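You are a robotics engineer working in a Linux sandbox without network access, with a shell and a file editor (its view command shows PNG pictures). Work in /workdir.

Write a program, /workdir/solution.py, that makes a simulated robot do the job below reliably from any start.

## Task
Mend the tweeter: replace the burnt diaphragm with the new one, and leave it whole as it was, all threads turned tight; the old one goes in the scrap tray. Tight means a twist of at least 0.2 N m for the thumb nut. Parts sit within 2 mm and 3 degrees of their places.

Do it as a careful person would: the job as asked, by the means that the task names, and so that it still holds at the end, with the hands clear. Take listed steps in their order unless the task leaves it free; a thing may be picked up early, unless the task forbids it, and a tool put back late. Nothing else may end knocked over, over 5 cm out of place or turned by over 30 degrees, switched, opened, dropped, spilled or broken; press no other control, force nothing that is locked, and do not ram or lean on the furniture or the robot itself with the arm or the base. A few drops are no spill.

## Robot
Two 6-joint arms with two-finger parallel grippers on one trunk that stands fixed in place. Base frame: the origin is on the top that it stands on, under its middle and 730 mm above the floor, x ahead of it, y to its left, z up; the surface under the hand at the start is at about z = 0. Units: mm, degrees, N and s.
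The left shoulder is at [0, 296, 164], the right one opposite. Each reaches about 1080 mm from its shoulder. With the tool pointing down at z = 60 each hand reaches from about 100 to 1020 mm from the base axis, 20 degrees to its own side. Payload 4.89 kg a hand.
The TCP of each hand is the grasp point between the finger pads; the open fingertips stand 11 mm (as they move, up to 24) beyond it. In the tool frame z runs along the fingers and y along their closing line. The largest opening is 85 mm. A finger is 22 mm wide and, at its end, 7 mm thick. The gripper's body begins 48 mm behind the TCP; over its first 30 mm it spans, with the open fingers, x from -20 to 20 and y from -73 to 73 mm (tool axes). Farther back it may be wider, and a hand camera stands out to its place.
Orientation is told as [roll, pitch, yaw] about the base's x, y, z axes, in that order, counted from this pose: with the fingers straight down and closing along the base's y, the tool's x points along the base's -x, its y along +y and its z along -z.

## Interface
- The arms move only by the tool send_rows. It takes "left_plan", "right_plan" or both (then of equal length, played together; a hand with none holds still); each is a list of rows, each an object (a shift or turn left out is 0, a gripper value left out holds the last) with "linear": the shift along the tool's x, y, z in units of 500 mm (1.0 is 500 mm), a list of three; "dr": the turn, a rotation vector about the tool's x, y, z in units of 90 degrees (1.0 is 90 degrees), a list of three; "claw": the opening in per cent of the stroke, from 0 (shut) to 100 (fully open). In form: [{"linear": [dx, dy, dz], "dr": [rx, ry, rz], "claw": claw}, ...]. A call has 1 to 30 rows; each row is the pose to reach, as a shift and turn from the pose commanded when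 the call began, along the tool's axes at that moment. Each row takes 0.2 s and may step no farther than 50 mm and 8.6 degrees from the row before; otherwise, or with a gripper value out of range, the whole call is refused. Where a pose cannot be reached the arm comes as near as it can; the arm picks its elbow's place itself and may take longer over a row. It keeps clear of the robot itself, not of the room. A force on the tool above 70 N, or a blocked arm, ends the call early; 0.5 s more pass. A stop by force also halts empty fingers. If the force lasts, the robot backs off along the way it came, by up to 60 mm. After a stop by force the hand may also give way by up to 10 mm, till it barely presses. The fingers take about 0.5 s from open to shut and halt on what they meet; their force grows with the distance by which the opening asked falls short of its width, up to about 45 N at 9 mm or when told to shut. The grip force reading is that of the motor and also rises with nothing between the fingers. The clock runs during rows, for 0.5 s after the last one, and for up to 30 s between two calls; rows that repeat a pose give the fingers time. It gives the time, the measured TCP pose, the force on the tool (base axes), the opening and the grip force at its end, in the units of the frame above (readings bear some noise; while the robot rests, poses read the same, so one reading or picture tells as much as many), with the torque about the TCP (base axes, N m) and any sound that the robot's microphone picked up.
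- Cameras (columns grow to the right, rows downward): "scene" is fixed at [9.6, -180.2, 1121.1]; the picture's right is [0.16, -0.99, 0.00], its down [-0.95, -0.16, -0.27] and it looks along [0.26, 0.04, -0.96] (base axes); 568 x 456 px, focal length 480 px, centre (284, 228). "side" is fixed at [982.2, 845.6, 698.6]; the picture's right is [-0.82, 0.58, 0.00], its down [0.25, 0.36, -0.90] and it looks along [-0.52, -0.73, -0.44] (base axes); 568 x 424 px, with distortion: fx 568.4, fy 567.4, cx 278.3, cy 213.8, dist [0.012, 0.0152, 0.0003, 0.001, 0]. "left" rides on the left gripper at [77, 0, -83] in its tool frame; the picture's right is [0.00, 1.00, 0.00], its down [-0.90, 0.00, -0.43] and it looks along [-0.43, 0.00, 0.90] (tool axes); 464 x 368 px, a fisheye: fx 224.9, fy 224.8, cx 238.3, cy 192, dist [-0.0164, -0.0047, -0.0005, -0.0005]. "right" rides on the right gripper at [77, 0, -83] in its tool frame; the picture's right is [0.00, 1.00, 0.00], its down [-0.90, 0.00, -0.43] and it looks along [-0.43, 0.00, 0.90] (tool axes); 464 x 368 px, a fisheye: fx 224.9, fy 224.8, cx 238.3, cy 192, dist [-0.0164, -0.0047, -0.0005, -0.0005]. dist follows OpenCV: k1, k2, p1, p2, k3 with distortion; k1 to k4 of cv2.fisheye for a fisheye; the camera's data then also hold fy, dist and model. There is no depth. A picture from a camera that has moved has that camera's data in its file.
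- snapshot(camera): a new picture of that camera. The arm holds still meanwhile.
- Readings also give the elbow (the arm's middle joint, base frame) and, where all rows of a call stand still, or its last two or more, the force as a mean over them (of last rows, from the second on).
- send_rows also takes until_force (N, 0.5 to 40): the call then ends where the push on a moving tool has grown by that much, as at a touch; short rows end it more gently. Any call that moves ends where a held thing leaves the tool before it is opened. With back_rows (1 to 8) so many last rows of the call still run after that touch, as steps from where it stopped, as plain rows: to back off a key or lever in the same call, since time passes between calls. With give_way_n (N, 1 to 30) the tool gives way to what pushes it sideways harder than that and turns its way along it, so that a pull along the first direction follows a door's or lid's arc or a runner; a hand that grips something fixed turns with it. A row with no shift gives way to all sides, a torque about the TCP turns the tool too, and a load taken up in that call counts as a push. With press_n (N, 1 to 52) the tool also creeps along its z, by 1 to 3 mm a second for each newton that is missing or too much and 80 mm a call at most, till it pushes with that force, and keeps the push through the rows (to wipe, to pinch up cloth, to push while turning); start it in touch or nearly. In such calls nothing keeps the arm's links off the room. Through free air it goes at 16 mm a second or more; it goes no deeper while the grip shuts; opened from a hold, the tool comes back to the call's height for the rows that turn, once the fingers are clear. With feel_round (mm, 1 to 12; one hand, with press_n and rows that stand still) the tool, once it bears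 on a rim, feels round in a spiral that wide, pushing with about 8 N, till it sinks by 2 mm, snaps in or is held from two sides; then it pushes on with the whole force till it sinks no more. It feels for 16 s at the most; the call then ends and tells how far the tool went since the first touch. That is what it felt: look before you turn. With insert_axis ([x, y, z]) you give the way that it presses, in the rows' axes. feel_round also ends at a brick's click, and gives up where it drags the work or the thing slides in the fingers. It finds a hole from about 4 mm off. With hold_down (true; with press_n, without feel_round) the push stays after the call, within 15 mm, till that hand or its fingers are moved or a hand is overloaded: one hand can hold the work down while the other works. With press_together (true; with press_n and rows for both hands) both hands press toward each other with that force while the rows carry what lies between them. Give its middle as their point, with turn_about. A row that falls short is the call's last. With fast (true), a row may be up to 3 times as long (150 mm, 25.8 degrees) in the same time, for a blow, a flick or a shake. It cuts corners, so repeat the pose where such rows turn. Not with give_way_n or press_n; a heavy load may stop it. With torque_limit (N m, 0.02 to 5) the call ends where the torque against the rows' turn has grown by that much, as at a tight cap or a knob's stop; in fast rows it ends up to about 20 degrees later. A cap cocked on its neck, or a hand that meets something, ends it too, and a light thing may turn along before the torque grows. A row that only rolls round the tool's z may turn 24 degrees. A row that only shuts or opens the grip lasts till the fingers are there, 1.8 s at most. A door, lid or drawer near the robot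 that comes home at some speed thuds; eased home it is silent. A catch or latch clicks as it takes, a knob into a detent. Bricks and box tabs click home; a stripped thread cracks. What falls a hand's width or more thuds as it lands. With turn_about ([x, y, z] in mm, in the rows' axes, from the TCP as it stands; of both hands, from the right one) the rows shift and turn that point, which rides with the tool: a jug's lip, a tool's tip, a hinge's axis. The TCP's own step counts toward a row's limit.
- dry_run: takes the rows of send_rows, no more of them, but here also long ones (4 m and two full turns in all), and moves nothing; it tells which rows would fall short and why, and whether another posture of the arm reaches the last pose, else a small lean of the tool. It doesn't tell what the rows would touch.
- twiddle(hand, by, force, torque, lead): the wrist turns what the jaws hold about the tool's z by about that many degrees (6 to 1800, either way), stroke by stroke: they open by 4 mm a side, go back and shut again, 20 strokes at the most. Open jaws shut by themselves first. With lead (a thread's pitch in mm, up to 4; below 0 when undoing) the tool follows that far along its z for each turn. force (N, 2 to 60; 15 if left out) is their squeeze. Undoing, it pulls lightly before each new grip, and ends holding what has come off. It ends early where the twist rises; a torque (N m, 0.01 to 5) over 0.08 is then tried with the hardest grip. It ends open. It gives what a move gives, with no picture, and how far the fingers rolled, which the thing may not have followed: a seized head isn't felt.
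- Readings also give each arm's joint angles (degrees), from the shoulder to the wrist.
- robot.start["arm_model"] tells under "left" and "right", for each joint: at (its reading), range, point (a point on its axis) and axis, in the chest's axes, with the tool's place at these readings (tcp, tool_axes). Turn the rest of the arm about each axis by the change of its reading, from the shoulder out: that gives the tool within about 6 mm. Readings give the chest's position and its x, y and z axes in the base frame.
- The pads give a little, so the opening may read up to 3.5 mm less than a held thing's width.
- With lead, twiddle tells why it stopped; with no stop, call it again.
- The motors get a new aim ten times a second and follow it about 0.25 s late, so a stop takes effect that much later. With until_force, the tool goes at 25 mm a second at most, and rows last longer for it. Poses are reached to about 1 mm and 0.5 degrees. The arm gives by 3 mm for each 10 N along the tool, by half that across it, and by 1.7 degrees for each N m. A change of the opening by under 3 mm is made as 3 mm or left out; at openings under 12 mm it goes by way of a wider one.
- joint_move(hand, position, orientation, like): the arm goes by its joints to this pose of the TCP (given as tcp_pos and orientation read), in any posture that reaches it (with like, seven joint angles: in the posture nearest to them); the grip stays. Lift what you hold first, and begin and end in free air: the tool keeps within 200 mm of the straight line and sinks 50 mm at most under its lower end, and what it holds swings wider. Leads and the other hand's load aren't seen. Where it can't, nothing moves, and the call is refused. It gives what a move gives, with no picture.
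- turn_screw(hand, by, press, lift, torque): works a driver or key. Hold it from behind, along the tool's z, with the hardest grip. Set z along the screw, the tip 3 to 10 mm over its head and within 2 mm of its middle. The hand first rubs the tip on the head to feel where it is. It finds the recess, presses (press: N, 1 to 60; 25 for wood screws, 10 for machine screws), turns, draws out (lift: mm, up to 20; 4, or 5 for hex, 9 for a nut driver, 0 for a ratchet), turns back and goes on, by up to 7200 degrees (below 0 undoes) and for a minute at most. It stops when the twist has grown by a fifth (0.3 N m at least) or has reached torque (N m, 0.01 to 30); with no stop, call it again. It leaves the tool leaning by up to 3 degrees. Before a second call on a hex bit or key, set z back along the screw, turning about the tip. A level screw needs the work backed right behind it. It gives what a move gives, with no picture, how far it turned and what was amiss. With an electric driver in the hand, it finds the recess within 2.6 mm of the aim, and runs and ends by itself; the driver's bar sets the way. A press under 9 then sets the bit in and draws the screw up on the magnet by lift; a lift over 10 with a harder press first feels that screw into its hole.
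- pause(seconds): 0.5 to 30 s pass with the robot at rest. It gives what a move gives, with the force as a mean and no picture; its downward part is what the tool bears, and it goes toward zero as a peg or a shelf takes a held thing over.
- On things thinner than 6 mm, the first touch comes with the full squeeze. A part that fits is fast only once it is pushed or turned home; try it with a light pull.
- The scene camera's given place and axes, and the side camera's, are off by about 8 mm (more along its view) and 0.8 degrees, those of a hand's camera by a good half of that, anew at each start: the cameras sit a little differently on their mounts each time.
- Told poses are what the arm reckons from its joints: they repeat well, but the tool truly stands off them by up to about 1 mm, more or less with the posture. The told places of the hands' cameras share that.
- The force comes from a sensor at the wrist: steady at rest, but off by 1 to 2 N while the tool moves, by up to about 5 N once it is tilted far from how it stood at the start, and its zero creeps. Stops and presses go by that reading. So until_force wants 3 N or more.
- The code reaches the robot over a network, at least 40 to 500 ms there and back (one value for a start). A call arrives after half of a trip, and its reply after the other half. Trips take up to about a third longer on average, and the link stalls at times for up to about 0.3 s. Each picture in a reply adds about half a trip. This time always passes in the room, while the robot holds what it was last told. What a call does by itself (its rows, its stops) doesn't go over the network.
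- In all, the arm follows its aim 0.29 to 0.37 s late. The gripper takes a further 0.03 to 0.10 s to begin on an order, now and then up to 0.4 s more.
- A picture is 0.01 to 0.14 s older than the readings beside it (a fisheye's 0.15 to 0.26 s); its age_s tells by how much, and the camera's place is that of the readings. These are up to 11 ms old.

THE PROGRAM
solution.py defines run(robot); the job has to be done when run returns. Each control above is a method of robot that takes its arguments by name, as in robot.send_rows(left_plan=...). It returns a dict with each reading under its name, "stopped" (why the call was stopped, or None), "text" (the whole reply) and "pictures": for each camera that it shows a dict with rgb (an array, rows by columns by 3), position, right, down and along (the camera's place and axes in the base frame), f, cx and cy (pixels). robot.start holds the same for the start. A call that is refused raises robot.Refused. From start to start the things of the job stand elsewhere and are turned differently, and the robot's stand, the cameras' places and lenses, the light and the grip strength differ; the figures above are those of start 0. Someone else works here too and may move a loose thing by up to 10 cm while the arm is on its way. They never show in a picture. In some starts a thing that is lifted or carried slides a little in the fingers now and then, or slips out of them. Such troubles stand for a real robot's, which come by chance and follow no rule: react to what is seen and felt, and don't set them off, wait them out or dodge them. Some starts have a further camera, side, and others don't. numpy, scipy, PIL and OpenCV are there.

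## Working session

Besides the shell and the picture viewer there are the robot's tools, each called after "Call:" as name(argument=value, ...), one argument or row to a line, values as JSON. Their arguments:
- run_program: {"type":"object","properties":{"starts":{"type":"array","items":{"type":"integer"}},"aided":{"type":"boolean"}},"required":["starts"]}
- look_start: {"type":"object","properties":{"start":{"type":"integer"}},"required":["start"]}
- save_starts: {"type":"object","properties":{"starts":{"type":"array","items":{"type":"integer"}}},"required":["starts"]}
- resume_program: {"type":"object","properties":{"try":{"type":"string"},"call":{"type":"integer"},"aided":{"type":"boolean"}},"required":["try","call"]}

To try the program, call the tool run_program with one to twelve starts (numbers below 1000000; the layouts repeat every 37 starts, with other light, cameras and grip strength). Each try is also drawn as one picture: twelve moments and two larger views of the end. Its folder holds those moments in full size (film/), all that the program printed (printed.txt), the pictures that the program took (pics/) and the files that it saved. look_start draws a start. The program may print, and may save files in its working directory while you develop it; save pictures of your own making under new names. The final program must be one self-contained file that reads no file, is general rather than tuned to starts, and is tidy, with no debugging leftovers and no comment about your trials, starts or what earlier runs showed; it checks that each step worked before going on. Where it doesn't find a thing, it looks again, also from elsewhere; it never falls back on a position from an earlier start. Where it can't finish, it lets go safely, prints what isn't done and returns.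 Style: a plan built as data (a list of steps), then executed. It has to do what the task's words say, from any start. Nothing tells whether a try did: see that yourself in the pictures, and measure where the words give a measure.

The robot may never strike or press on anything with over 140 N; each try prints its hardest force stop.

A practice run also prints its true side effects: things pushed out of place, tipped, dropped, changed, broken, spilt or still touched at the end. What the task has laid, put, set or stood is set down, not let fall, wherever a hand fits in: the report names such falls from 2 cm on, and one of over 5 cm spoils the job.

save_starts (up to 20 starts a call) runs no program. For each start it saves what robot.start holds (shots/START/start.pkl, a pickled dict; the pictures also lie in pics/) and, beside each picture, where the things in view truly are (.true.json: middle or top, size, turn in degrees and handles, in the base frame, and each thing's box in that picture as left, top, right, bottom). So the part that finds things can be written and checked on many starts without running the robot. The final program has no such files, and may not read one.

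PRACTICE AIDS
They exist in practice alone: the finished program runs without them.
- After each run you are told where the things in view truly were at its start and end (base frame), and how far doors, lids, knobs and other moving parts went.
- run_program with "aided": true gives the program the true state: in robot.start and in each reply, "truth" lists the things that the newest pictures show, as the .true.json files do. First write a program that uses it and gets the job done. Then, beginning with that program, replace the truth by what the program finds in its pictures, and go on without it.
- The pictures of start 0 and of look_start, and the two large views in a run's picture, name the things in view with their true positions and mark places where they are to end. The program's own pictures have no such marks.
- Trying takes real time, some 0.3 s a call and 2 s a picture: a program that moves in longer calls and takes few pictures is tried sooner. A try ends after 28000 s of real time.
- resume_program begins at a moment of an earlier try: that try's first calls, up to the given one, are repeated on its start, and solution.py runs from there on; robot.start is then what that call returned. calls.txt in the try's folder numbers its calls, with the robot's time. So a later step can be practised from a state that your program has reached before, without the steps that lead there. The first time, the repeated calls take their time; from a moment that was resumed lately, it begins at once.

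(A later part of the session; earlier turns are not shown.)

```bash
cd /workdir; cat > /tmp/lst.py <<'E'
import json,pickle,glob
for s in range(37):
    th={}
    for c in ['scene','side','left','right']:
        for t in json.load(open(f'shots/{s}/pics/000_{c}.true.json'))['things']:
            k=(t['name'],tuple(t.get('centre',t.get('top'))))
            th[k]=t
    d=pickle.load(open(f'shots/{s}/start.pkl','rb'))
    print('---',s,list(d['pictures']),d['left_tcp_pos'],d['right_tcp_pos'],d['chest position'],d['left_orientation'])
    for k,t in th.items():
        print('   ',t['name'],k[1],t.get('size'),t.get('yaw'),t.get('foot_top_z'))
E
python3 /tmp/lst.py | head -330
```

```text
--- 0 ['scene', 'right', 'left', 'side'] [560.1, 31.2, 329.7] [565.5, -491.8, 324.4] [0.1, -0.1, 164.0] [0.0, 0.0, 0.0]
    tweeter magnet (210.0, -111.0, 45.0) [127.0, 127.0, 89.0] -108.0 [0.0, 89.0]
    diaphragm (395.0, 188.0, 15.0) [58.0, 58.0, 23.0] -91.0 [4.0, 27.0]
    back cover (210.0, -111.0, 73.0) [120.0, 120.0, 49.0] -108.0 [48.0, 97.0]
    thumb nut (253.0, -126.0, 96.0) [26.0, 26.0, 34.0] -108.0 [79.0, 113.0]
    thumb nut (200.0, -66.0, 96.0) [26.0, 26.0, 34.0] -108.0 [79.0, 113.0]
    thumb nut (175.0, -142.0, 96.0) [26.0, 26.0, 34.0] -108.0 [79.0, 113.0]
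    scrap (216.0, 189.0, 4.0) [124.0, 124.0] -53.0 None
    tweeter leaflet (594.0, 27.0, 133.0) [420.0, 193.0, 265.0] -89.0 [0.0, 265.0]
    white spares tray (395.0, 188.0, 8.0) [130.0, 130.0, 16.0] -91.0 [0.0, 16.0]
    duster (411.0, -269.0, 17.0) None None None
    red band t-shirt (268.0, -488.0, 27.0) None None None
--- 1 ['scene', 'right', 'left', 'side'] [545.2, 130.7, 279.6] [633.6, -469.7, 307.9] [-0.2, -0.0, 164.2] [-0.1, 0.0, 0.0]
    tweeter magnet (211.0, -103.0, 45.0) [127.0, 127.0, 89.0] -72.0 [0.0, 89.0]
    diaphragm (401.0, 182.0, 15.0) [58.0, 58.0, 23.0] -90.0 [4.0, 27.0]
    back cover (211.0, -103.0, 73.0) [120.0, 120.0, 49.0] -72.0 [48.0, 97.0]
    thumb nut (254.0, -89.0, 96.0) [26.0, 26.0, 34.0] -72.0 [79.0, 113.0]
    thumb nut (176.0, -72.0, 96.0) [26.0, 26.0, 34.0] -72.0 [79.0, 113.0]
    thumb nut (201.0, -148.0, 96.0) [26.0, 26.0, 34.0] -72.0 [79.0, 113.0]
    scrap (245.0, 187.0, 4.0) [124.0, 124.0] -95.0 None
    tweeter leaflet (594.0, 30.0, 133.0) [420.0, 193.0, 265.0] -90.0 [0.0, 265.0]
    white spares tray (401.0, 182.0, 8.0) [130.0, 130.0, 16.0] -90.0 [0.0, 16.0]
    scrap tray (245.0, 187.0, 12.0) [130.0, 130.0, 24.0] -95.0 [0.0, 24.0]
    duster (411.0, -269.0, 17.0) None None None
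--- 2 ['scene', 'right', 'left', 'side'] [563.5, 291.4, 282.2] [529.8, -184.8, 292.2] [-0.2, -0.0, 164.2] [0.0, 0.0, 0.0]
    tweeter magnet (208.0, -34.0, 45.0) [127.0, 127.0, 89.0] -20.0 [0.0, 89.0]
    diaphragm (416.0, 185.0, 15.0) [58.0, 58.0, 23.0] -89.0 [4.0, 27.0]
    back cover (208.0, -34.0, 73.0) [120.0, 120.0, 49.0] -20.0 [48.0, 97.0]
    thumb nut (224.0, 9.0, 96.0) [26.0, 26.0, 34.0] -20.0 [79.0, 113.0]
    thumb nut (163.0, -42.0, 96.0) [26.0, 26.0, 34.0] -20.0 [79.0, 113.0]
    thumb nut (238.0, -70.0, 96.0) [26.0, 26.0, 34.0] -20.0 [79.0, 113.0]
    scrap (237.0, 197.0, 4.0) [124.0, 124.0] -72.0 None
    tweeter leaflet (594.0, 30.0, 133.0) [420.0, 193.0, 265.0] -90.0 [0.0, 265.0]
    duster (411.0, -269.0, 17.0) None None None
    white spares tray (416.0, 185.0, 8.0) [130.0, 130.0, 16.0] -89.0 [0.0, 16.0]
    scrap tray (237.0, 197.0, 12.0) [130.0, 130.0, 24.0] -72.0 [0.0, 24.0]
--- 3 ['scene', 'right', 'left', 'side'] [558.1, 58.9, 361.9] [592.4, -420.9, 380.5] [0.1, 0.2, 163.9] [0.0, 0.0, 0.0]
    tweeter magnet (235.0, -109.0, 45.0) [127.0, 127.0, 89.0] -79.0 [0.0, 89.0]
    diaphragm (400.0, 164.0, 15.0) [58.0, 58.0, 23.0] -82.0 [4.0, 27.0]
    back cover (235.0, -109.0, 73.0) [120.0, 120.0, 49.0] -79.0 [48.0, 97.0]
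    thumb nut (280.0, -100.0, 96.0) [26.0, 26.0, 34.0] -79.0 [79.0, 113.0]
    thumb nut (204.0, -75.0, 96.0) [26.0, 26.0, 34.0] -79.0 [79.0, 113.0]
    thumb nut (220.0, -153.0, 96.0) [26.0, 26.0, 34.0] -79.0 [79.0, 113.0]
    scrap (209.0, 152.0, 4.0) [124.0, 124.0] -92.0 None
    tweeter leaflet (587.0, 45.0, 133.0) [420.0, 193.0, 265.0] -90.0 [0.0, 265.0]
    white spares tray (400.0, 164.0, 8.0) [130.0, 130.0, 16.0] -82.0 [0.0, 16.0]
    duster (411.0, -269.0, 17.0) None None None
--- 4 ['scene', 'right', 'left', 'side'] [561.0, -3.8, 337.2] [578.0, -515.0, 324.2] [-0.1, 0.1, 164.0] [0.0, 0.0, 0.0]
    tweeter magnet (136.0, -103.0, 45.0) [127.0, 127.0, 89.0] -100.0 [0.0, 89.0]
    diaphragm (393.0, 177.0, 15.0) [58.0, 58.0, 23.0] -90.0 [4.0, 27.0]
    back cover (136.0, -103.0, 73.0) [120.0, 120.0, 49.0] -100.0 [48.0, 97.0]
    thumb nut (182.0, -111.0, 96.0) [26.0, 26.0, 34.0] -100.0 [79.0, 113.0]
    thumb nut (121.0, -60.0, 96.0) [26.0, 26.0, 34.0] -100.0 [79.0, 113.0]
    thumb nut (107.0, -138.0, 96.0) [26.0, 26.0, 34.0] -100.0 [79.0, 113.0]
    scrap (235.0, 225.0, 4.0) [124.0, 124.0] -102.0 None
    tweeter leaflet (592.0, 30.0, 133.0) [420.0, 193.0, 265.0] -90.0 [0.0, 265.0]
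    white spares tray (393.0, 177.0, 8.0) [130.0, 130.0, 16.0] -90.0 [0.0, 16.0]
    duster (411.0, -269.0, 17.0) None None None
    red band t-shirt (268.0, -488.0, 27.0) None None None
--- 5 ['scene', 'right', 'left', 'side'] [384.7, -50.3, 357.2] [456.0, -506.0, 279.3] [-0.2, 0.1, 164.1] [-0.1, 0.0, -0.1]
    tweeter magnet (188.0, -170.0, 45.0) [127.0, 127.0, 89.0] -35.0 [0.0, 89.0]
    diaphragm (401.0, 215.0, 15.0) [58.0, 58.0, 23.0] -93.0 [4.0, 27.0]
    back cover (188.0, -170.0, 73.0) [120.0, 120.0, 49.0] -35.0 [48.0, 97.0]
    thumb nut (215.0, -132.0, 96.0) [26.0, 26.0, 34.0] -35.0 [79.0, 113.0]
    thumb nut (143.0, -166.0, 96.0) [26.0, 26.0, 34.0] -35.0 [79.0, 113.0]
    thumb nut (208.0, -211.0, 96.0) [26.0, 26.0, 34.0] -35.0 [79.0, 113.0]
    scrap (227.0, 163.0, 4.0) [124.0, 124.0] -108.0 None
    red band t-shirt (268.0, -488.0, 27.0) None None None
    tweeter leaflet (594.0, 30.0, 133.0) [420.0, 193.0, 265.0] -90.0 [0.0, 265.0]
    duster (411.0, -269.0, 17.0) None None None
    scrap tray (227.0, 163.0, 12.0) [130.0, 130.0, 24.0] -108.0 [0.0, 24.0]
    white spares tray (401.0, 215.0, 8.0) [130.0, 130.0, 16.0] -93.0 [0.0, 16.0]
--- 6 ['scene', 'right', 'left', 'side'] [549.5, 241.0, 344.2] [536.9, -164.1, 338.4] [0.0, 0.0, 164.1] [0.1, 0.0, 0.3]
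    tweeter magnet (341.0, -16.0, 45.0) [127.0, 127.0, 89.0] -69.0 [0.0, 89.0]
    diaphragm (405.0, 159.0, 15.0) [58.0, 58.0, 23.0] -95.0 [4.0, 27.0]
    back cover (341.0, -16.0, 73.0) [120.0, 120.0, 49.0] -69.0 [48.0, 97.0]
    thumb nut (384.0, 1.0, 96.0) [26.0, 26.0, 34.0] -69.0 [79.0, 113.0]
    thumb nut (305.0, 13.0, 96.0) [26.0, 26.0, 34.0] -69.0 [79.0, 113.0]
    thumb nut (334.0, -61.0, 96.0) [26.0, 26.0, 34.0] -69.0 [79.0, 113.0]
    scrap (187.0, 174.0, 4.0) [124.0, 124.0] -114.0 None
    tweeter leaflet (594.0, 24.0, 133.0) [420.0, 193.0, 265.0] -89.0 [0.0, 265.0]
    duster (411.0, -269.0, 17.0) None None None
    white spares tray (405.0, 159.0, 8.0) [130.0, 130.0, 16.0] -95.0 [0.0, 16.0]
--- 7 ['scene', 'right', 'left', 'side'] [559.2, -44.5, 314.9] [361.3, -548.5, 353.8] [0.1, -0.0, 163.9] [0.0, 0.0, 0.0]
    tweeter magnet (167.0, -193.0, 45.0) [127.0, 127.0, 89.0] -148.0 [0.0, 89.0]
    diaphragm (395.0, 163.0, 15.0) [58.0, 58.0, 23.0] -91.0 [4.0, 27.0]
    back cover (167.0, -193.0, 73.0) [120.0, 120.0, 49.0] -148.0 [48.0, 97.0]
    thumb nut (191.0, -232.0, 96.0) [26.0, 26.0, 34.0] -148.0 [79.0, 113.0]
    thumb nut (189.0, -152.0, 96.0) [26.0, 26.0, 34.0] -148.0 [79.0, 113.0]
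    thumb nut (121.0, -194.0, 96.0) [26.0, 26.0, 34.0] -148.0 [79.0, 113.0]
    scrap (202.0, 216.0, 4.0) [124.0, 124.0] -93.0 None
    tweeter leaflet (594.0, 30.0, 133.0) [420.0, 193.0, 265.0] -90.0 [0.0, 265.0]
    red band t-shirt (268.0, -488.0, 27.0) None None None
    duster (411.0, -269.0, 17.0) None None None
    white spares tray (395.0, 163.0, 8.0) [130.0, 130.0, 16.0] -91.0 [0.0, 16.0]
--- 8 ['scene', 'right', 'left', 'side'] [534.0, 173.2, 348.9] [598.8, -385.9, 339.4] [-0.0, 0.1, 164.0] [0.0, 0.0, 0.0]
    tweeter magnet (352.0, -57.0, 45.0) [127.0, 127.0, 89.0] -88.0 [0.0, 89.0]
    diaphragm (394.0, 167.0, 15.0) [58.0, 58.0, 23.0] -91.0 [4.0, 27.0]
    back cover (352.0, -57.0, 73.0) [120.0, 120.0, 49.0] -88.0 [48.0, 97.0]
    thumb nut (398.0, -55.0, 96.0) [26.0, 26.0, 34.0] -88.0 [79.0, 113.0]
    thumb nut (327.0, -19.0, 96.0) [26.0, 26.0, 34.0] -88.0 [79.0, 113.0]
    thumb nut (331.0, -98.0, 96.0) [26.0, 26.0, 34.0] -88.0 [79.0, 113.0]
    scrap (205.0, 154.0, 4.0) [124.0, 124.0] -101.0 None
    tweeter leaflet (587.0, 11.0, 133.0) [420.0, 193.0, 265.0] -91.0 [0.0, 265.0]
    white spares tray (394.0, 167.0, 8.0) [130.0, 130.0, 16.0] -91.0 [0.0, 16.0]
    duster (411.0, -269.0, 17.0) None None None
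--- 9 ['scene', 'right', 'left', 'side'] [513.5, 225.6, 363.3] [521.9, -205.1, 334.3] [-0.0, 0.1, 164.0] [0.0, 0.0, 0.0]
    tweeter magnet (147.0, -18.0, 45.0) [127.0, 127.0, 89.0] -57.0 [0.0, 89.0]
    diaphragm (397.0, 165.0, 15.0) [58.0, 58.0, 23.0] -95.0 [4.0, 27.0]
    back cover (147.0, -18.0, 73.0) [120.0, 120.0, 49.0] -57.0 [48.0, 97.0]
    thumb nut (186.0, 7.0, 96.0) [26.0, 26.0, 34.0] -57.0 [79.0, 113.0]
    thumb nut (106.0, 3.0, 96.0) [26.0, 26.0, 34.0] -57.0 [79.0, 113.0]
    thumb nut (150.0, -64.0, 96.0) [26.0, 26.0, 34.0] -57.0 [79.0, 113.0]
    scrap (193.0, 206.0, 4.0) [124.0, 124.0] -102.0 None
    duster (411.0, -269.0, 17.0) None None None
    tweeter leaflet (594.0, 30.0, 133.0) [420.0, 193.0, 265.0] -90.0 [0.0, 265.0]
    white spares tray (397.0, 165.0, 8.0) [130.0, 130.0, 16.0] -95.0 [0.0, 16.0]
--- 10 ['scene', 'right', 'left', 'side'] [591.9, 308.9, 293.8] [525.4, -195.1, 323.3] [0.0, -0.2, 164.1] [0.1, 0.0, -0.1]
    tweeter magnet (209.0, -23.0, 45.0) [127.0, 127.0, 89.0] -130.0 [0.0, 89.0]
    diaphragm (407.0, 152.0, 15.0) [58.0, 58.0, 23.0] -97.0 [4.0, 27.0]
    back cover (209.0, -23.0, 73.0) [120.0, 120.0, 49.0] -130.0 [48.0, 97.0]
    thumb nut (245.0, -53.0, 96.0) [26.0, 26.0, 34.0] -130.0 [79.0, 113.0]
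    thumb nut (218.0, 22.0, 96.0) [26.0, 26.0, 34.0] -130.0 [79.0, 113.0]
    thumb nut (166.0, -39.0, 96.0) [26.0, 26.0, 34.0] -130.0 [79.0, 113.0]
    scrap (220.0, 203.0, 4.0) [124.0, 124.0] -92.0 None
    duster (411.0, -269.0, 17.0) None None None
    tweeter leaflet (594.0, 30.0, 133.0) [420.0, 193.0, 265.0] -90.0 [0.0, 265.0]
    white spares tray (407.0, 152.0, 8.0) [130.0, 130.0, 16.0] -97.0 [0.0, 16.0]
--- 11 ['scene', 'right', 'left', 'side'] [596.0, 9.7, 279.5] [425.8, -508.4, 380.2] [0.0, 0.1, 164.1] [-0.1, 0.0, 0.0]
    tweeter magnet (158.0, -136.0, 45.0) [127.0, 127.0, 89.0] -54.0 [0.0, 89.0]
    diaphragm (411.0, 186.0, 15.0) [58.0, 58.0, 23.0] -88.0 [4.0, 27.0]
    back cover (158.0, -136.0, 73.0) [120.0, 120.0, 49.0] -54.0 [48.0, 97.0]
    thumb nut (195.0, -109.0, 96.0) [26.0, 26.0, 34.0] -54.0 [79.0, 113.0]
    thumb nut (116.0, -117.0, 96.0) [26.0, 26.0, 34.0] -54.0 [79.0, 113.0]
    thumb nut (163.0, -182.0, 96.0) [26.0, 26.0, 34.0] -54.0 [79.0, 113.0]
    scrap (216.0, 179.0, 4.0) [124.0, 124.0] -59.0 None
    tweeter leaflet (594.0, 30.0, 133.0) [420.0, 193.0, 265.0] -90.0 [0.0, 265.0]
    white spares tray (411.0, 186.0, 8.0) [130.0, 130.0, 16.0] -88.0 [0.0, 16.0]
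    red band t-shirt (268.0, -488.0, 27.0) None None None
    duster (411.0, -269.0, 17.0) None None None
--- 12 ['scene', 'right', 'left', 'side'] [468.8, 378.0, 289.3] [556.4, -74.2, 331.7] [-0.0, -0.0, 164.1] [0.0, -0.1, 0.0]
    tweeter magnet (201.0, 25.0, 45.0) [127.0, 127.0, 89.0] -92.0 [0.0, 89.0]
    diaphragm (398.0, 192.0, 15.0) [58.0, 58.0, 23.0] -91.0 [4.0, 27.0]
    back cover (201.0, 25.0, 73.0) [120.0, 120.0, 49.0] -92.0 [48.0, 97.0]
    thumb nut (247.0, 23.0, 96.0) [26.0, 26.0, 34.0] -92.0 [79.0, 113.0]
    thumb nut (180.0, 65.0, 96.0) [26.0, 26.0, 34.0] -92.0 [79.0, 113.0]
    thumb nut (177.0, -14.0, 96.0) [26.0, 26.0, 34.0] -92.0 [79.0, 113.0]
    scrap (178.0, 185.0, 4.0) [124.0, 124.0] -81.0 None
    tweeter leaflet (588.0, 42.0, 133.0) [420.0, 193.0, 265.0] -91.0 [0.0, 265.0]
    white spares tray (398.0, 192.0, 8.0) [130.0, 130.0, 16.0] -91.0 [0.0, 16.0]
    duster (411.0, -269.0, 17.0) None None None
    scrap tray (178.0, 185.0, 12.0) [130.0, 130.0, 24.0] -81.0 [0.0, 24.0]
--- 13 ['scene', 'right', 'left', 'side'] [513.6, 225.8, 301.2] [551.0, -255.0, 340.4] [0.0, -0.0, 164.1] [0.0, 0.0, 0.0]
    tweeter magnet (311.0, -16.0, 45.0) [127.0, 127.0, 89.0] -142.0 [0.0, 89.0]
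    diaphragm (397.0, 216.0, 15.0) [58.0, 58.0, 23.0] -80.0 [4.0, 27.0]
    back cover (311.0, -16.0, 73.0) [120.0, 120.0, 49.0] -142.0 [48.0, 97.0]
    thumb nut (339.0, -53.0, 96.0) [26.0, 26.0, 34.0] -142.0 [79.0, 113.0]
    thumb nut (328.0, 26.0, 96.0) [26.0, 26.0, 34.0] -142.0 [79.0, 113.0]
    thumb nut (265.0, -23.0, 96.0) [26.0, 26.0, 34.0] -142.0 [79.0, 113.0]
    scrap (222.0, 172.0, 4.0) [124.0, 124.0] -107.0 None
    tweeter leaflet (590.0, 26.0, 133.0) [420.0, 193.0, 265.0] -91.0 [0.0, 265.0]
    white spares tray (397.0, 216.0, 8.0) [130.0, 130.0, 16.0] -80.0 [0.0, 16.0]
    duster (411.0, -269.0, 17.0) None None None
    scrap tray (222.0, 172.0, 12.0) [130.0, 130.0, 24.0] -107.0 [0.0, 24.0]
--- 14 ['scene', 'right', 'left', 'side'] [542.1, 145.3, 307.4] [608.3, -481.4, 366.3] [-0.1, -0.0, 164.0] [0.0, 0.0, 0.0]
    tweeter magnet (226.0, -81.0, 45.0) [127.0, 127.0, 89.0] -131.0 [0.0, 89.0]
    diaphragm (409.0, 202.0, 15.0) [58.0, 58.0, 23.0] -92.0 [4.0, 27.0]
    back cover (226.0, -81.0, 73.0) [120.0, 120.0, 49.0] -131.0 [48.0, 97.0]
    thumb nut (260.0, -112.0, 96.0) [26.0, 26.0, 34.0] -131.0 [79.0, 113.0]
    thumb nut (235.0, -36.0, 96.0) [26.0, 26.0, 34.0] -131.0 [79.0, 113.0]
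    thumb nut (182.0, -96.0, 96.0) [26.0, 26.0, 34.0] -131.0 [79.0, 113.0]
    scrap (176.0, 197.0, 4.0) [124.0, 124.0] -82.0 None
    tweeter leaflet (594.0, 30.0, 133.0) [420.0, 193.0, 265.0] -90.0 [0.0, 265.0]
    white spares tray (409.0, 202.0, 8.0) [130.0, 130.0, 16.0] -92.0 [0.0, 16.0]
--- 15 ['scene', 'right', 'left', 'side'] [527.6, 191.1, 338.8] [635.3, -300.2, 324.5] [-0.1, 0.1, 163.8] [0.0, 0.0, 0.0]
    tweeter magnet (333.0, -46.0, 45.0) [127.0, 127.0, 89.0] -86.0 [0.0, 89.0]
    diaphragm (390.0, 164.0, 15.0) [58.0, 58.0, 23.0] -91.0 [4.0, 27.0]
    back cover (333.0, -46.0, 73.0) [120.0, 120.0, 49.0] -86.0 [48.0, 97.0]
    thumb nut (378.0, -42.0, 96.0) [26.0, 26.0, 34.0] -86.0 [79.0, 113.0]
    thumb nut (307.0, -7.0, 96.0) [26.0, 26.0, 34.0] -86.0 [79.0, 113.0]
    thumb nut (312.0, -87.0, 96.0) [26.0, 26.0, 34.0] -86.0 [79.0, 113.0]
    scrap (218.0, 225.0, 4.0) [124.0, 124.0] -125.0 None
    tweeter leaflet (589.0, 32.0, 133.0) [420.0, 193.0, 265.0] -88.0 [0.0, 265.0]
    white spares tray (390.0, 164.0, 8.0) [130.0, 130.0, 16.0] -91.0 [0.0, 16.0]
    duster (411.0, -269.0, 17.0) None None None
--- 16 ['scene', 'right', 'left', 'side'] [515.6, 221.5, 369.9] [526.9, -191.6, 340.0] [-0.1, 0.2, 164.0] [0.0, 0.0, 0.0]
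    tweeter magnet (160.0, -12.0, 45.0) [127.0, 127.0, 89.0] -91.0 [0.0, 89.0]
    diaphragm (401.0, 152.0, 15.0) [58.0, 58.0, 23.0] -96.0 [4.0, 27.0]
    back cover (160.0, -12.0, 73.0) [120.0, 120.0, 49.0] -91.0 [48.0, 97.0]
    thumb nut (206.0, -13.0, 96.0) [26.0, 26.0, 34.0] -91.0 [79.0, 113.0]
    thumb nut (138.0, 28.0, 96.0) [26.0, 26.0, 34.0] -91.0 [79.0, 113.0]
    thumb nut (136.0, -51.0, 96.0) [26.0, 26.0, 34.0] -91.0 [79.0, 113.0]
    scrap (209.0, 209.0, 4.0) [124.0, 124.0] -79.0 None
    tweeter leaflet (593.0, 34.0, 133.0) [420.0, 193.0, 265.0] -91.0 [0.0, 265.0]
    duster (411.0, -269.0, 17.0) None None None
    white spares tray (401.0, 152.0, 8.0) [130.0, 130.0, 16.0] -96.0 [0.0, 16.0]
--- 17 ['scene', 'right', 'left', 'side'] [533.8, 172.2, 318.9] [499.2, -255.3, 339.0] [0.1, 0.0, 164.1] [0.0, 0.0, 0.0]
    tweeter magnet (396.0, -37.0, 45.0) [127.0, 127.0, 89.0] -109.0 [0.0, 89.0]
    diaphragm (398.0, 162.0, 15.0) [58.0, 58.0, 23.0] -87.0 [4.0, 27.0]
    back cover (396.0, -37.0, 73.0) [120.0, 120.0, 49.0] -109.0 [48.0, 97.0]
    thumb nut (440.0, -52.0, 96.0) [26.0, 26.0, 34.0] -109.0 [79.0, 113.0]
    thumb nut (387.0, 8.0, 96.0) [26.0, 26.0, 34.0] -109.0 [79.0, 113.0]
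    thumb nut (361.0, -67.0, 96.0) [26.0, 26.0, 34.0] -109.0 [79.0, 113.0]
    scrap (206.0, 169.0, 4.0) [124.0, 124.0] -68.0 None
    tweeter leaflet (590.0, 43.0, 133.0) [420.0, 193.0, 265.0] -90.0 [0.0, 265.0]
    duster (411.0, -269.0, 17.0) None None None
    white spares tray (398.0, 162.0, 8.0) [130.0, 130.0, 16.0] -87.0 [0.0, 16.0]
--- 18 ['scene', 'right', 'left', 'side'] [587.7, 135.1, 283.5] [464.0, -314.7, 339.5] [-0.1, -0.0, 164.0] [0.0, 0.0, 0.0]
    tweeter magnet (305.0, -84.0, 45.0) [127.0, 127.0, 89.0] -150.0 [0.0, 89.0]
    diaphragm (404.0, 167.0, 15.0) [58.0, 58.0, 23.0] -94.0 [4.0, 27.0]
    back cover (305.0, -84.0, 73.0) [120.0, 120.0, 49.0] -150.0 [48.0, 97.0]
    thumb nut (328.0, -123.0, 96.0) [26.0, 26.0, 34.0] -150.0 [79.0, 113.0]
    thumb nut (328.0, -44.0, 96.0) [26.0, 26.0, 34.0] -150.0 [79.0, 113.0]
    thumb nut (259.0, -84.0, 96.0) [26.0, 26.0, 34.0] -150.0 [79.0, 113.0]
    scrap (188.0, 161.0, 4.0) [124.0, 124.0] -99.0 None
    tweeter leaflet (592.0, 28.0, 133.0) [420.0, 193.0, 265.0] -89.0 [0.0, 265.0]
    duster (411.0, -269.0, 17.0) None None None
    white spares tray (404.0, 167.0, 8.0) [130.0, 130.0, 16.0] -94.0 [0.0, 16.0]
    red band t-shirt (268.0, -488.0, 27.0) None None None
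--- 19 ['scene', 'right', 'left', 'side'] [468.1, -76.3, 377.2] [220.3, -320.4, 289.0] [-0.1, -0.2, 164.0] [0.0, 0.0, -0.1]
    tweeter magnet (195.0, -229.0, 45.0) [127.0, 127.0, 89.0] -163.0 [0.0, 89.0]
    diaphragm (398.0, 160.0, 15.0) [58.0, 58.0, 23.0] -89.0 [4.0, 27.0]
    back cover (195.0, -229.0, 73.0) [120.0, 120.0, 49.0] -163.0 [48.0, 97.0]
    thumb nut (208.0, -273.0, 96.0) [26.0, 26.0, 34.0] -163.0 [79.0, 113.0]
    thumb nut (226.0, -196.0, 96.0) [26.0, 26.0, 34.0] -163.0 [79.0, 113.0]
    thumb nut (150.0, -219.0, 96.0) [26.0, 26.0, 34.0] -163.0 [79.0, 113.0]
    scrap (204.0, 175.0, 4.0) [124.0, 124.0] -78.0 None
    red band t-shirt (268.0, -487.0, 27.0) None None None
    tweeter leaflet (584.0, 31.0, 133.0) [420.0, 193.0, 265.0] -91.0 [0.0, 265.0]
    duster (411.0, -269.0, 17.0) None None None
    white spares tray (398.0, 160.0, 8.0) [130.0, 130.0, 16.0] -89.0 [0.0, 16.0]
--- 20 ['scene', 'right', 'left', 'side'] [556.1, 73.8, 342.2] [474.7, -298.9, 341.3] [-0.1, -0.1, 163.8] [0.0, 0.0, 0.0]
    tweeter magnet (159.0, -68.0, 45.0) [127.0, 127.0, 89.0] -82.0 [0.0, 89.0]
    diaphragm (405.0, 160.0, 15.0) [58.0, 58.0, 23.0] -90.0 [4.0, 27.0]
    back cover (159.0, -68.0, 73.0) [120.0, 120.0, 49.0] -82.0 [48.0, 97.0]
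    thumb nut (204.0, -61.0, 96.0) [26.0, 26.0, 34.0] -82.0 [79.0, 113.0]
    thumb nut (130.0, -32.0, 96.0) [26.0, 26.0, 34.0] -82.0 [79.0, 113.0]
    thumb nut (142.0, -111.0, 96.0) [26.0, 26.0, 34.0] -82.0 [79.0, 113.0]
    scrap (174.0, 147.0, 4.0) [124.0, 124.0] 99.0 None
    tweeter leaflet (582.0, 37.0, 133.0) [420.0, 193.0, 265.0] -90.0 [0.0, 265.0]
    duster (411.0, -269.0, 17.0) None None None
    white spares tray (405.0, 160.0, 8.0) [130.0, 130.0, 16.0] -90.0 [0.0, 16.0]
    red band t-shirt (268.0, -487.0, 27.0) None None None
--- 21 ['scene', 'right', 'left', 'side'] [538.1, 159.0, 341.3] [574.0, -294.2, 284.7] [0.0, -0.2, 164.0] [0.0, 0.0, 0.0]
    tweeter magnet (296.0, -82.0, 45.0) [127.0, 127.0, 89.0] -114.0 [0.0, 89.0]
    diaphragm (415.0, 194.0, 15.0) [58.0, 58.0, 23.0] -90.0 [4.0, 27.0]
    back cover (296.0, -82.0, 73.0) [120.0, 120.0, 49.0] -114.0 [48.0, 97.0]
    thumb nut (338.0, -101.0, 96.0) [26.0, 26.0, 34.0] -114.0 [79.0, 113.0]
    thumb nut (291.0, -36.0, 96.0) [26.0, 26.0, 34.0] -114.0 [79.0, 113.0]
    thumb nut (259.0, -108.0, 96.0) [26.0, 26.0, 34.0] -114.0 [79.0, 113.0]
    scrap (248.0, 187.0, 4.0) [124.0, 124.0] -80.0 None
    tweeter leaflet (594.0, 30.0, 133.0) [420.0, 193.0, 265.0] -90.0 [0.0, 265.0]
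    duster (411.0, -269.0, 17.0) None None None
    white spares tray (415.0, 194.0, 8.0) [130.0, 130.0, 16.0] -90.0 [0.0, 16.0]
    scrap tray (248.0, 187.0, 12.0) [130.0, 130.0, 24.0] -80.0 [0.0, 24.0]
    red band t-shirt (268.0, -488.0, 27.0) None None None
--- 22 ['scene', 'right', 'left', 'side'] [516.6, 377.1, 305.3] [608.9, -194.7, 277.0] [0.0, -0.0, 164.1] [-0.1, 0.1, 0.0]
    tweeter magnet (208.0, 9.0, 45.0) [127.0, 127.0, 89.0] -96.0 [0.0, 89.0]
    diaphragm (398.0, 154.0, 15.0) [58.0, 58.0, 23.0] -91.0 [4.0, 27.0]
    back cover (208.0, 9.0, 73.0) [120.0, 120.0, 49.0] -96.0 [48.0, 97.0]
    thumb nut (254.0, 4.0, 96.0) [26.0, 26.0, 34.0] -96.0 [79.0, 113.0]
    thumb nut (189.0, 51.0, 96.0) [26.0, 26.0, 34.0] -96.0 [79.0, 113.0]
    thumb nut (181.0, -29.0, 96.0) [26.0, 26.0, 34.0] -96.0 [79.0, 113.0]
    scrap (201.0, 170.0, 4.0) [124.0, 124.0] -86.0 None
    tweeter leaflet (591.0, 39.0, 133.0) [420.0, 193.0, 265.0] -88.0 [0.0, 265.0]
    duster (411.0, -269.0, 17.0) None None None
    white spares tray (398.0, 154.0, 8.0) [130.0, 130.0, 16.0] -91.0 [0.0, 16.0]
--- 23 ['scene', 'right', 'left', 'side'] [560.7, 11.8, 310.1] [579.5, -408.3, 297.7] [0.0, 0.0, 163.9] [0.0, 0.0, 0.0]
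    tweeter magnet (294.0, -123.0, 45.0) [127.0, 127.0, 89.0] -97.0 [0.0, 89.0]
    diaphragm (402.0, 199.0, 15.0) [58.0, 58.0, 23.0] -79.0 [4.0, 27.0]
    back cover (294.0, -123.0, 73.0) [120.0, 120.0, 49.0] -97.0 [48.0, 97.0]
    thumb nut (339.0, -129.0, 96.0) [26.0, 26.0, 34.0] -97.0 [79.0, 113.0]
    thumb nut (276.0, -81.0, 96.0) [26.0, 26.0, 34.0] -97.0 [79.0, 113.0]
    thumb nut (266.0, -160.0, 96.0) [26.0, 26.0, 34.0] -97.0 [79.0, 113.0]
    scrap (206.0, 171.0, 4.0) [124.0, 124.0] -119.0 None
    tweeter leaflet (594.0, 30.0, 133.0) [420.0, 193.0, 265.0] -90.0 [0.0, 265.0]
    duster (411.0, -269.0, 17.0) None None None
    white spares tray (402.0, 199.0, 8.0) [130.0, 130.0, 16.0] -79.0 [0.0, 16.0]
    red band t-shirt (268.0, -487.0, 27.0) None None None
--- 24 ['scene', 'right', 'left', 'side'] [552.8, 285.0, 352.2] [506.0, -243.4, 342.3] [-0.0, 0.0, 163.8] [0.0, -0.1, 0.0]
    tweeter magnet (248.0, -39.0, 45.0) [127.0, 127.0, 89.0] -73.0 [0.0, 89.0]
    diaphragm (391.0, 153.0, 15.0) [58.0, 58.0, 23.0] -90.0 [4.0, 27.0]
    back cover (248.0, -39.0, 73.0) [120.0, 120.0, 49.0] -73.0 [48.0, 97.0]
    thumb nut (292.0, -26.0, 96.0) [26.0, 26.0, 34.0] -73.0 [79.0, 113.0]
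    thumb nut (214.0, -8.0, 96.0) [26.0, 26.0, 34.0] -73.0 [79.0, 113.0]
    thumb nut (237.0, -84.0, 96.0) [26.0, 26.0, 34.0] -73.0 [79.0, 113.0]
    scrap (234.0, 201.0, 4.0) [124.0, 124.0] -87.0 None
    duster (411.0, -269.0, 17.0) None None None
    tweeter leaflet (589.0, 34.0, 133.0) [420.0, 193.0, 265.0] -90.0 [0.0, 265.0]
    white spares tray (391.0, 153.0, 8.0) [130.0, 130.0, 16.0] -90.0 [0.0, 16.0]
--- 25 ['scene', 'right', 'left', 'side'] [542.2, 144.3, 327.5] [631.6, -407.7, 343.3] [-0.0, -0.1, 164.1] [0.0, 0.0, 0.0]
    tweeter magnet (233.0, -80.0, 45.0) [127.0, 127.0, 89.0] -75.0 [0.0, 89.0]
    diaphragm (392.0, 169.0, 15.0) [58.0, 58.0, 23.0] -89.0 [4.0, 27.0]
    back cover (233.0, -80.0, 73.0) [120.0, 120.0, 49.0] -75.0 [48.0, 97.0]
    thumb nut (278.0, -68.0, 96.0) [26.0, 26.0, 34.0] -75.0 [79.0, 113.0]
    thumb nut (201.0, -47.0, 96.0) [26.0, 26.0, 34.0] -75.0 [79.0, 113.0]
    thumb nut (221.0, -124.0, 96.0) [26.0, 26.0, 34.0] -75.0 [79.0, 113.0]
    scrap (213.0, 181.0, 4.0) [124.0, 124.0] -112.0 None
    tweeter leaflet (594.0, 30.0, 133.0) [420.0, 193.0, 265.0] -90.0 [0.0, 265.0]
    white spares tray (392.0, 169.0, 8.0) [130.0, 130.0, 16.0] -89.0 [0.0, 16.0]
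    duster (411.0, -269.0, 17.0) None None None
--- 26 ['scene', 'right', 'left', 'side'] [530.1, 183.2, 278.7] [594.4, -283.4, 375.5] [0.0, -0.0, 164.1] [0.0, 0.0, -0.1]
    tweeter magnet (346.0, -68.0, 45.0) [127.0, 127.0, 89.0] -99.0 [0.0, 89.0]
    diaphragm (403.0, 174.0, 15.0) [58.0, 58.0, 23.0] -92.0 [4.0, 27.0]
    back cover (346.0, -68.0, 73.0) [120.0, 120.0, 49.0] -99.0 [48.0, 97.0]
    thumb nut (391.0, -75.0, 96.0) [26.0, 26.0, 34.0] -99.0 [79.0, 113.0]
    thumb nut (329.0, -25.0, 96.0) [26.0, 26.0, 34.0] -99.0 [79.0, 113.0]
    thumb nut (317.0, -103.0, 96.0) [26.0, 26.0, 34.0] -99.0 [79.0, 113.0]
    scrap (236.0, 188.0, 4.0) [124.0, 124.0] -78.0 None
    tweeter leaflet (592.0, 17.0, 133.0) [420.0, 193.0, 265.0] -90.0 [0.0, 265.0]
    white spares tray (403.0, 174.0, 8.0) [130.0, 130.0, 16.0] -92.0 [0.0, 16.0]
    scrap tray (236.0, 188.0, 12.0) [130.0, 130.0, 24.0] -78.0 [0.0, 24.0]
    duster (411.0, -269.0, 17.0) None None None
--- 27 ['scene', 'right', 'left', 'side'] [533.8, 173.9, 374.9] [612.1, -237.4, 321.3] [-0.1, -0.2, 164.0] [0.0, 0.0, 0.0]
    tweeter magnet (349.0, -60.0, 45.0) [127.0, 127.0, 89.0] -136.0 [0.0, 89.0]
    diaphragm (405.0, 160.0, 15.0) [58.0, 58.0, 23.0] -90.0 [4.0, 27.0]
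    back cover (349.0, -60.0, 73.0) [120.0, 120.0, 49.0] -136.0 [48.0, 97.0]
    thumb nut (380.0, -93.0, 96.0) [26.0, 26.0, 34.0] -136.0 [79.0, 113.0]
    thumb nut (362.0, -16.0, 96.0) [26.0, 26.0, 34.0] -136.0 [79.0, 113.0]
    thumb nut (304.0, -71.0, 96.0) [26.0, 26.0, 34.0] -136.0 [79.0, 113.0]
    scrap (256.0, 227.0, 4.0) [124.0, 124.0] -93.0 None
    tweeter leaflet (582.0, 41.0, 133.0) [420.0, 193.0, 265.0] -90.0 [0.0, 265.0]
    duster (411.0, -269.0, 17.0) None None None
    white spares tray (405.0, 160.0, 8.0) [130.0, 130.0, 16.0] -90.0 [0.0, 16.0]
--- 28 ['scene', 'right', 'left', 'side'] [466.7, 88.1, 358.8] [540.0, -381.9, 295.2] [0.0, -0.0, 164.0] [0.0, 0.0, 0.0]
    tweeter magnet (294.0, -87.0, 45.0) [127.0, 127.0, 89.0] -48.0 [0.0, 89.0]
    diaphragm (403.0, 174.0, 15.0) [58.0, 58.0, 23.0] -91.0 [4.0, 27.0]
    back cover (294.0, -87.0, 73.0) [120.0, 120.0, 49.0] -48.0 [48.0, 97.0]
    thumb nut (329.0, -56.0, 96.0) [26.0, 26.0, 34.0] -48.0 [79.0, 113.0]
    thumb nut (251.0, -72.0, 96.0) [26.0, 26.0, 34.0] -48.0 [79.0, 113.0]
```

```bash
cd /workdir; python3 /tmp/lst.py | tail -100 | grep -E "^---|magnet|scrap|diaph"; mkdir -p v; python3 -c "
import cv2,numpy as np
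ims=[cv2.imread(f'shots/{s}/pics/000_scene.png') for s in range(12)]
ims=[cv2.resize(i,(568,456)) for i in ims]
cv2.imwrite('v/scenes.png',np.vstack([np.hstack(ims[i*3:i*3+3]) for i in range(4)]))
im=cv2.imread('shots/0/pics/000_scene.png')
cv2.imwrite('v/z.png',cv2.resize(im[0:310,110:370],None,fx=4,fy=4,interpolation=cv2.INTER_CUBIC))
"
```

```text
    scrap tray (209.0, 195.0, 12.0) [130.0, 130.0, 24.0] -96.0 [0.0, 24.0]
--- 29 ['scene', 'right', 'left', 'side'] [545.2, 132.4, 337.7] [472.4, -303.0, 369.3] [-0.3, 0.2, 163.8] [0.0, -0.1, 0.0]
    tweeter magnet (289.0, -94.0, 45.0) [127.0, 127.0, 89.0] -47.0 [0.0, 89.0]
    diaphragm (403.0, 194.0, 15.0) [58.0, 58.0, 23.0] -95.0 [4.0, 27.0]
    scrap (218.0, 188.0, 4.0) [124.0, 124.0] -83.0 None
--- 30 ['scene', 'right', 'left', 'side'] [517.2, 218.0, 288.8] [499.1, -255.1, 320.3] [-0.1, -0.1, 164.0] [0.0, -0.1, 0.0]
    tweeter magnet (286.0, -23.0, 45.0) [127.0, 127.0, 89.0] -150.0 [0.0, 89.0]
    diaphragm (399.0, 179.0, 15.0) [58.0, 58.0, 23.0] -94.0 [4.0, 27.0]
    scrap (220.0, 184.0, 4.0) [124.0, 124.0] -76.0 None
    scrap tray (220.0, 184.0, 12.0) [130.0, 130.0, 24.0] -76.0 [0.0, 24.0]
--- 31 ['scene', 'right', 'left', 'side'] [386.8, -34.7, 337.4] [436.8, -494.0, 347.7] [-0.0, 0.1, 164.1] [0.0, 0.0, 0.0]
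    tweeter magnet (147.0, -154.0, 45.0) [127.0, 127.0, 89.0] -123.0 [0.0, 89.0]
    diaphragm (410.0, 153.0, 15.0) [58.0, 58.0, 23.0] -86.0 [4.0, 27.0]
    scrap (208.0, 113.0, 4.0) [124.0, 124.0] -81.0 None
    scrap tray (208.0, 113.0, 12.0) [130.0, 130.0, 24.0] -81.0 [0.0, 24.0]
--- 32 ['scene', 'right', 'left', 'side'] [382.5, -64.5, 291.7] [425.9, -451.6, 353.0] [-0.1, -0.1, 163.9] [0.0, 0.0, -0.1]
    tweeter magnet (118.0, -114.0, 45.0) [127.0, 127.0, 89.0] -95.0 [0.0, 89.0]
    diaphragm (405.0, 182.0, 15.0) [58.0, 58.0, 23.0] -90.0 [4.0, 27.0]
    scrap (241.0, 39.0, 4.0) [124.0, 124.0] -177.0 None
    scrap tray (241.0, 39.0, 12.0) [130.0, 130.0, 24.0] -177.0 [0.0, 24.0]
--- 33 ['scene', 'right', 'left', 'side'] [515.6, 220.6, 367.0] [526.2, -193.3, 334.4] [-0.1, -0.0, 164.0] [0.1, 0.0, -0.1]
    tweeter magnet (313.0, -18.0, 45.0) [127.0, 127.0, 89.0] -116.0 [0.0, 89.0]
    diaphragm (395.0, 167.0, 15.0) [58.0, 58.0, 23.0] -98.0 [4.0, 27.0]
    scrap (197.0, 211.0, 4.0) [124.0, 124.0] -65.0 None
--- 34 ['scene', 'right', 'left', 'side'] [535.8, 166.5, 356.1] [606.9, -347.0, 372.5] [-0.1, 0.1, 164.1] [0.0, 0.0, 0.0]
    tweeter magnet (170.0, -42.0, 45.0) [127.0, 127.0, 89.0] -82.0 [0.0, 89.0]
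    diaphragm (389.0, 166.0, 15.0) [58.0, 58.0, 23.0] -93.0 [4.0, 27.0]
    scrap (198.0, 223.0, 4.0) [124.0, 124.0] -91.0 None
--- 35 ['scene', 'right', 'left', 'side'] [536.9, 165.1, 359.0] [555.9, -230.7, 340.0] [-0.1, -0.1, 163.8] [0.0, 0.0, 0.1]
    tweeter magnet (179.0, -35.0, 45.0) [127.0, 127.0, 89.0] -99.0 [0.0, 89.0]
    diaphragm (399.0, 175.0, 15.0) [58.0, 58.0, 23.0] -90.0 [4.0, 27.0]
    scrap (247.0, 215.0, 4.0) [124.0, 124.0] -90.0 None
--- 36 ['scene', 'right', 'left', 'side'] [562.9, 227.6, 287.5] [572.8, -271.8, 354.0] [-0.1, -0.2, 164.0] [-0.1, 0.0, 0.0]
    tweeter magnet (335.0, -28.0, 45.0) [127.0, 127.0, 89.0] -65.0 [0.0, 89.0]
    diaphragm (408.0, 166.0, 15.0) [58.0, 58.0, 23.0] -90.0 [4.0, 27.0]
    scrap (237.0, 160.0, 4.0) [124.0, 124.0] -71.0 None
    scrap tray (237.0, 160.0, 12.0) [130.0, 130.0, 24.0] -71.0 [0.0, 24.0]
```

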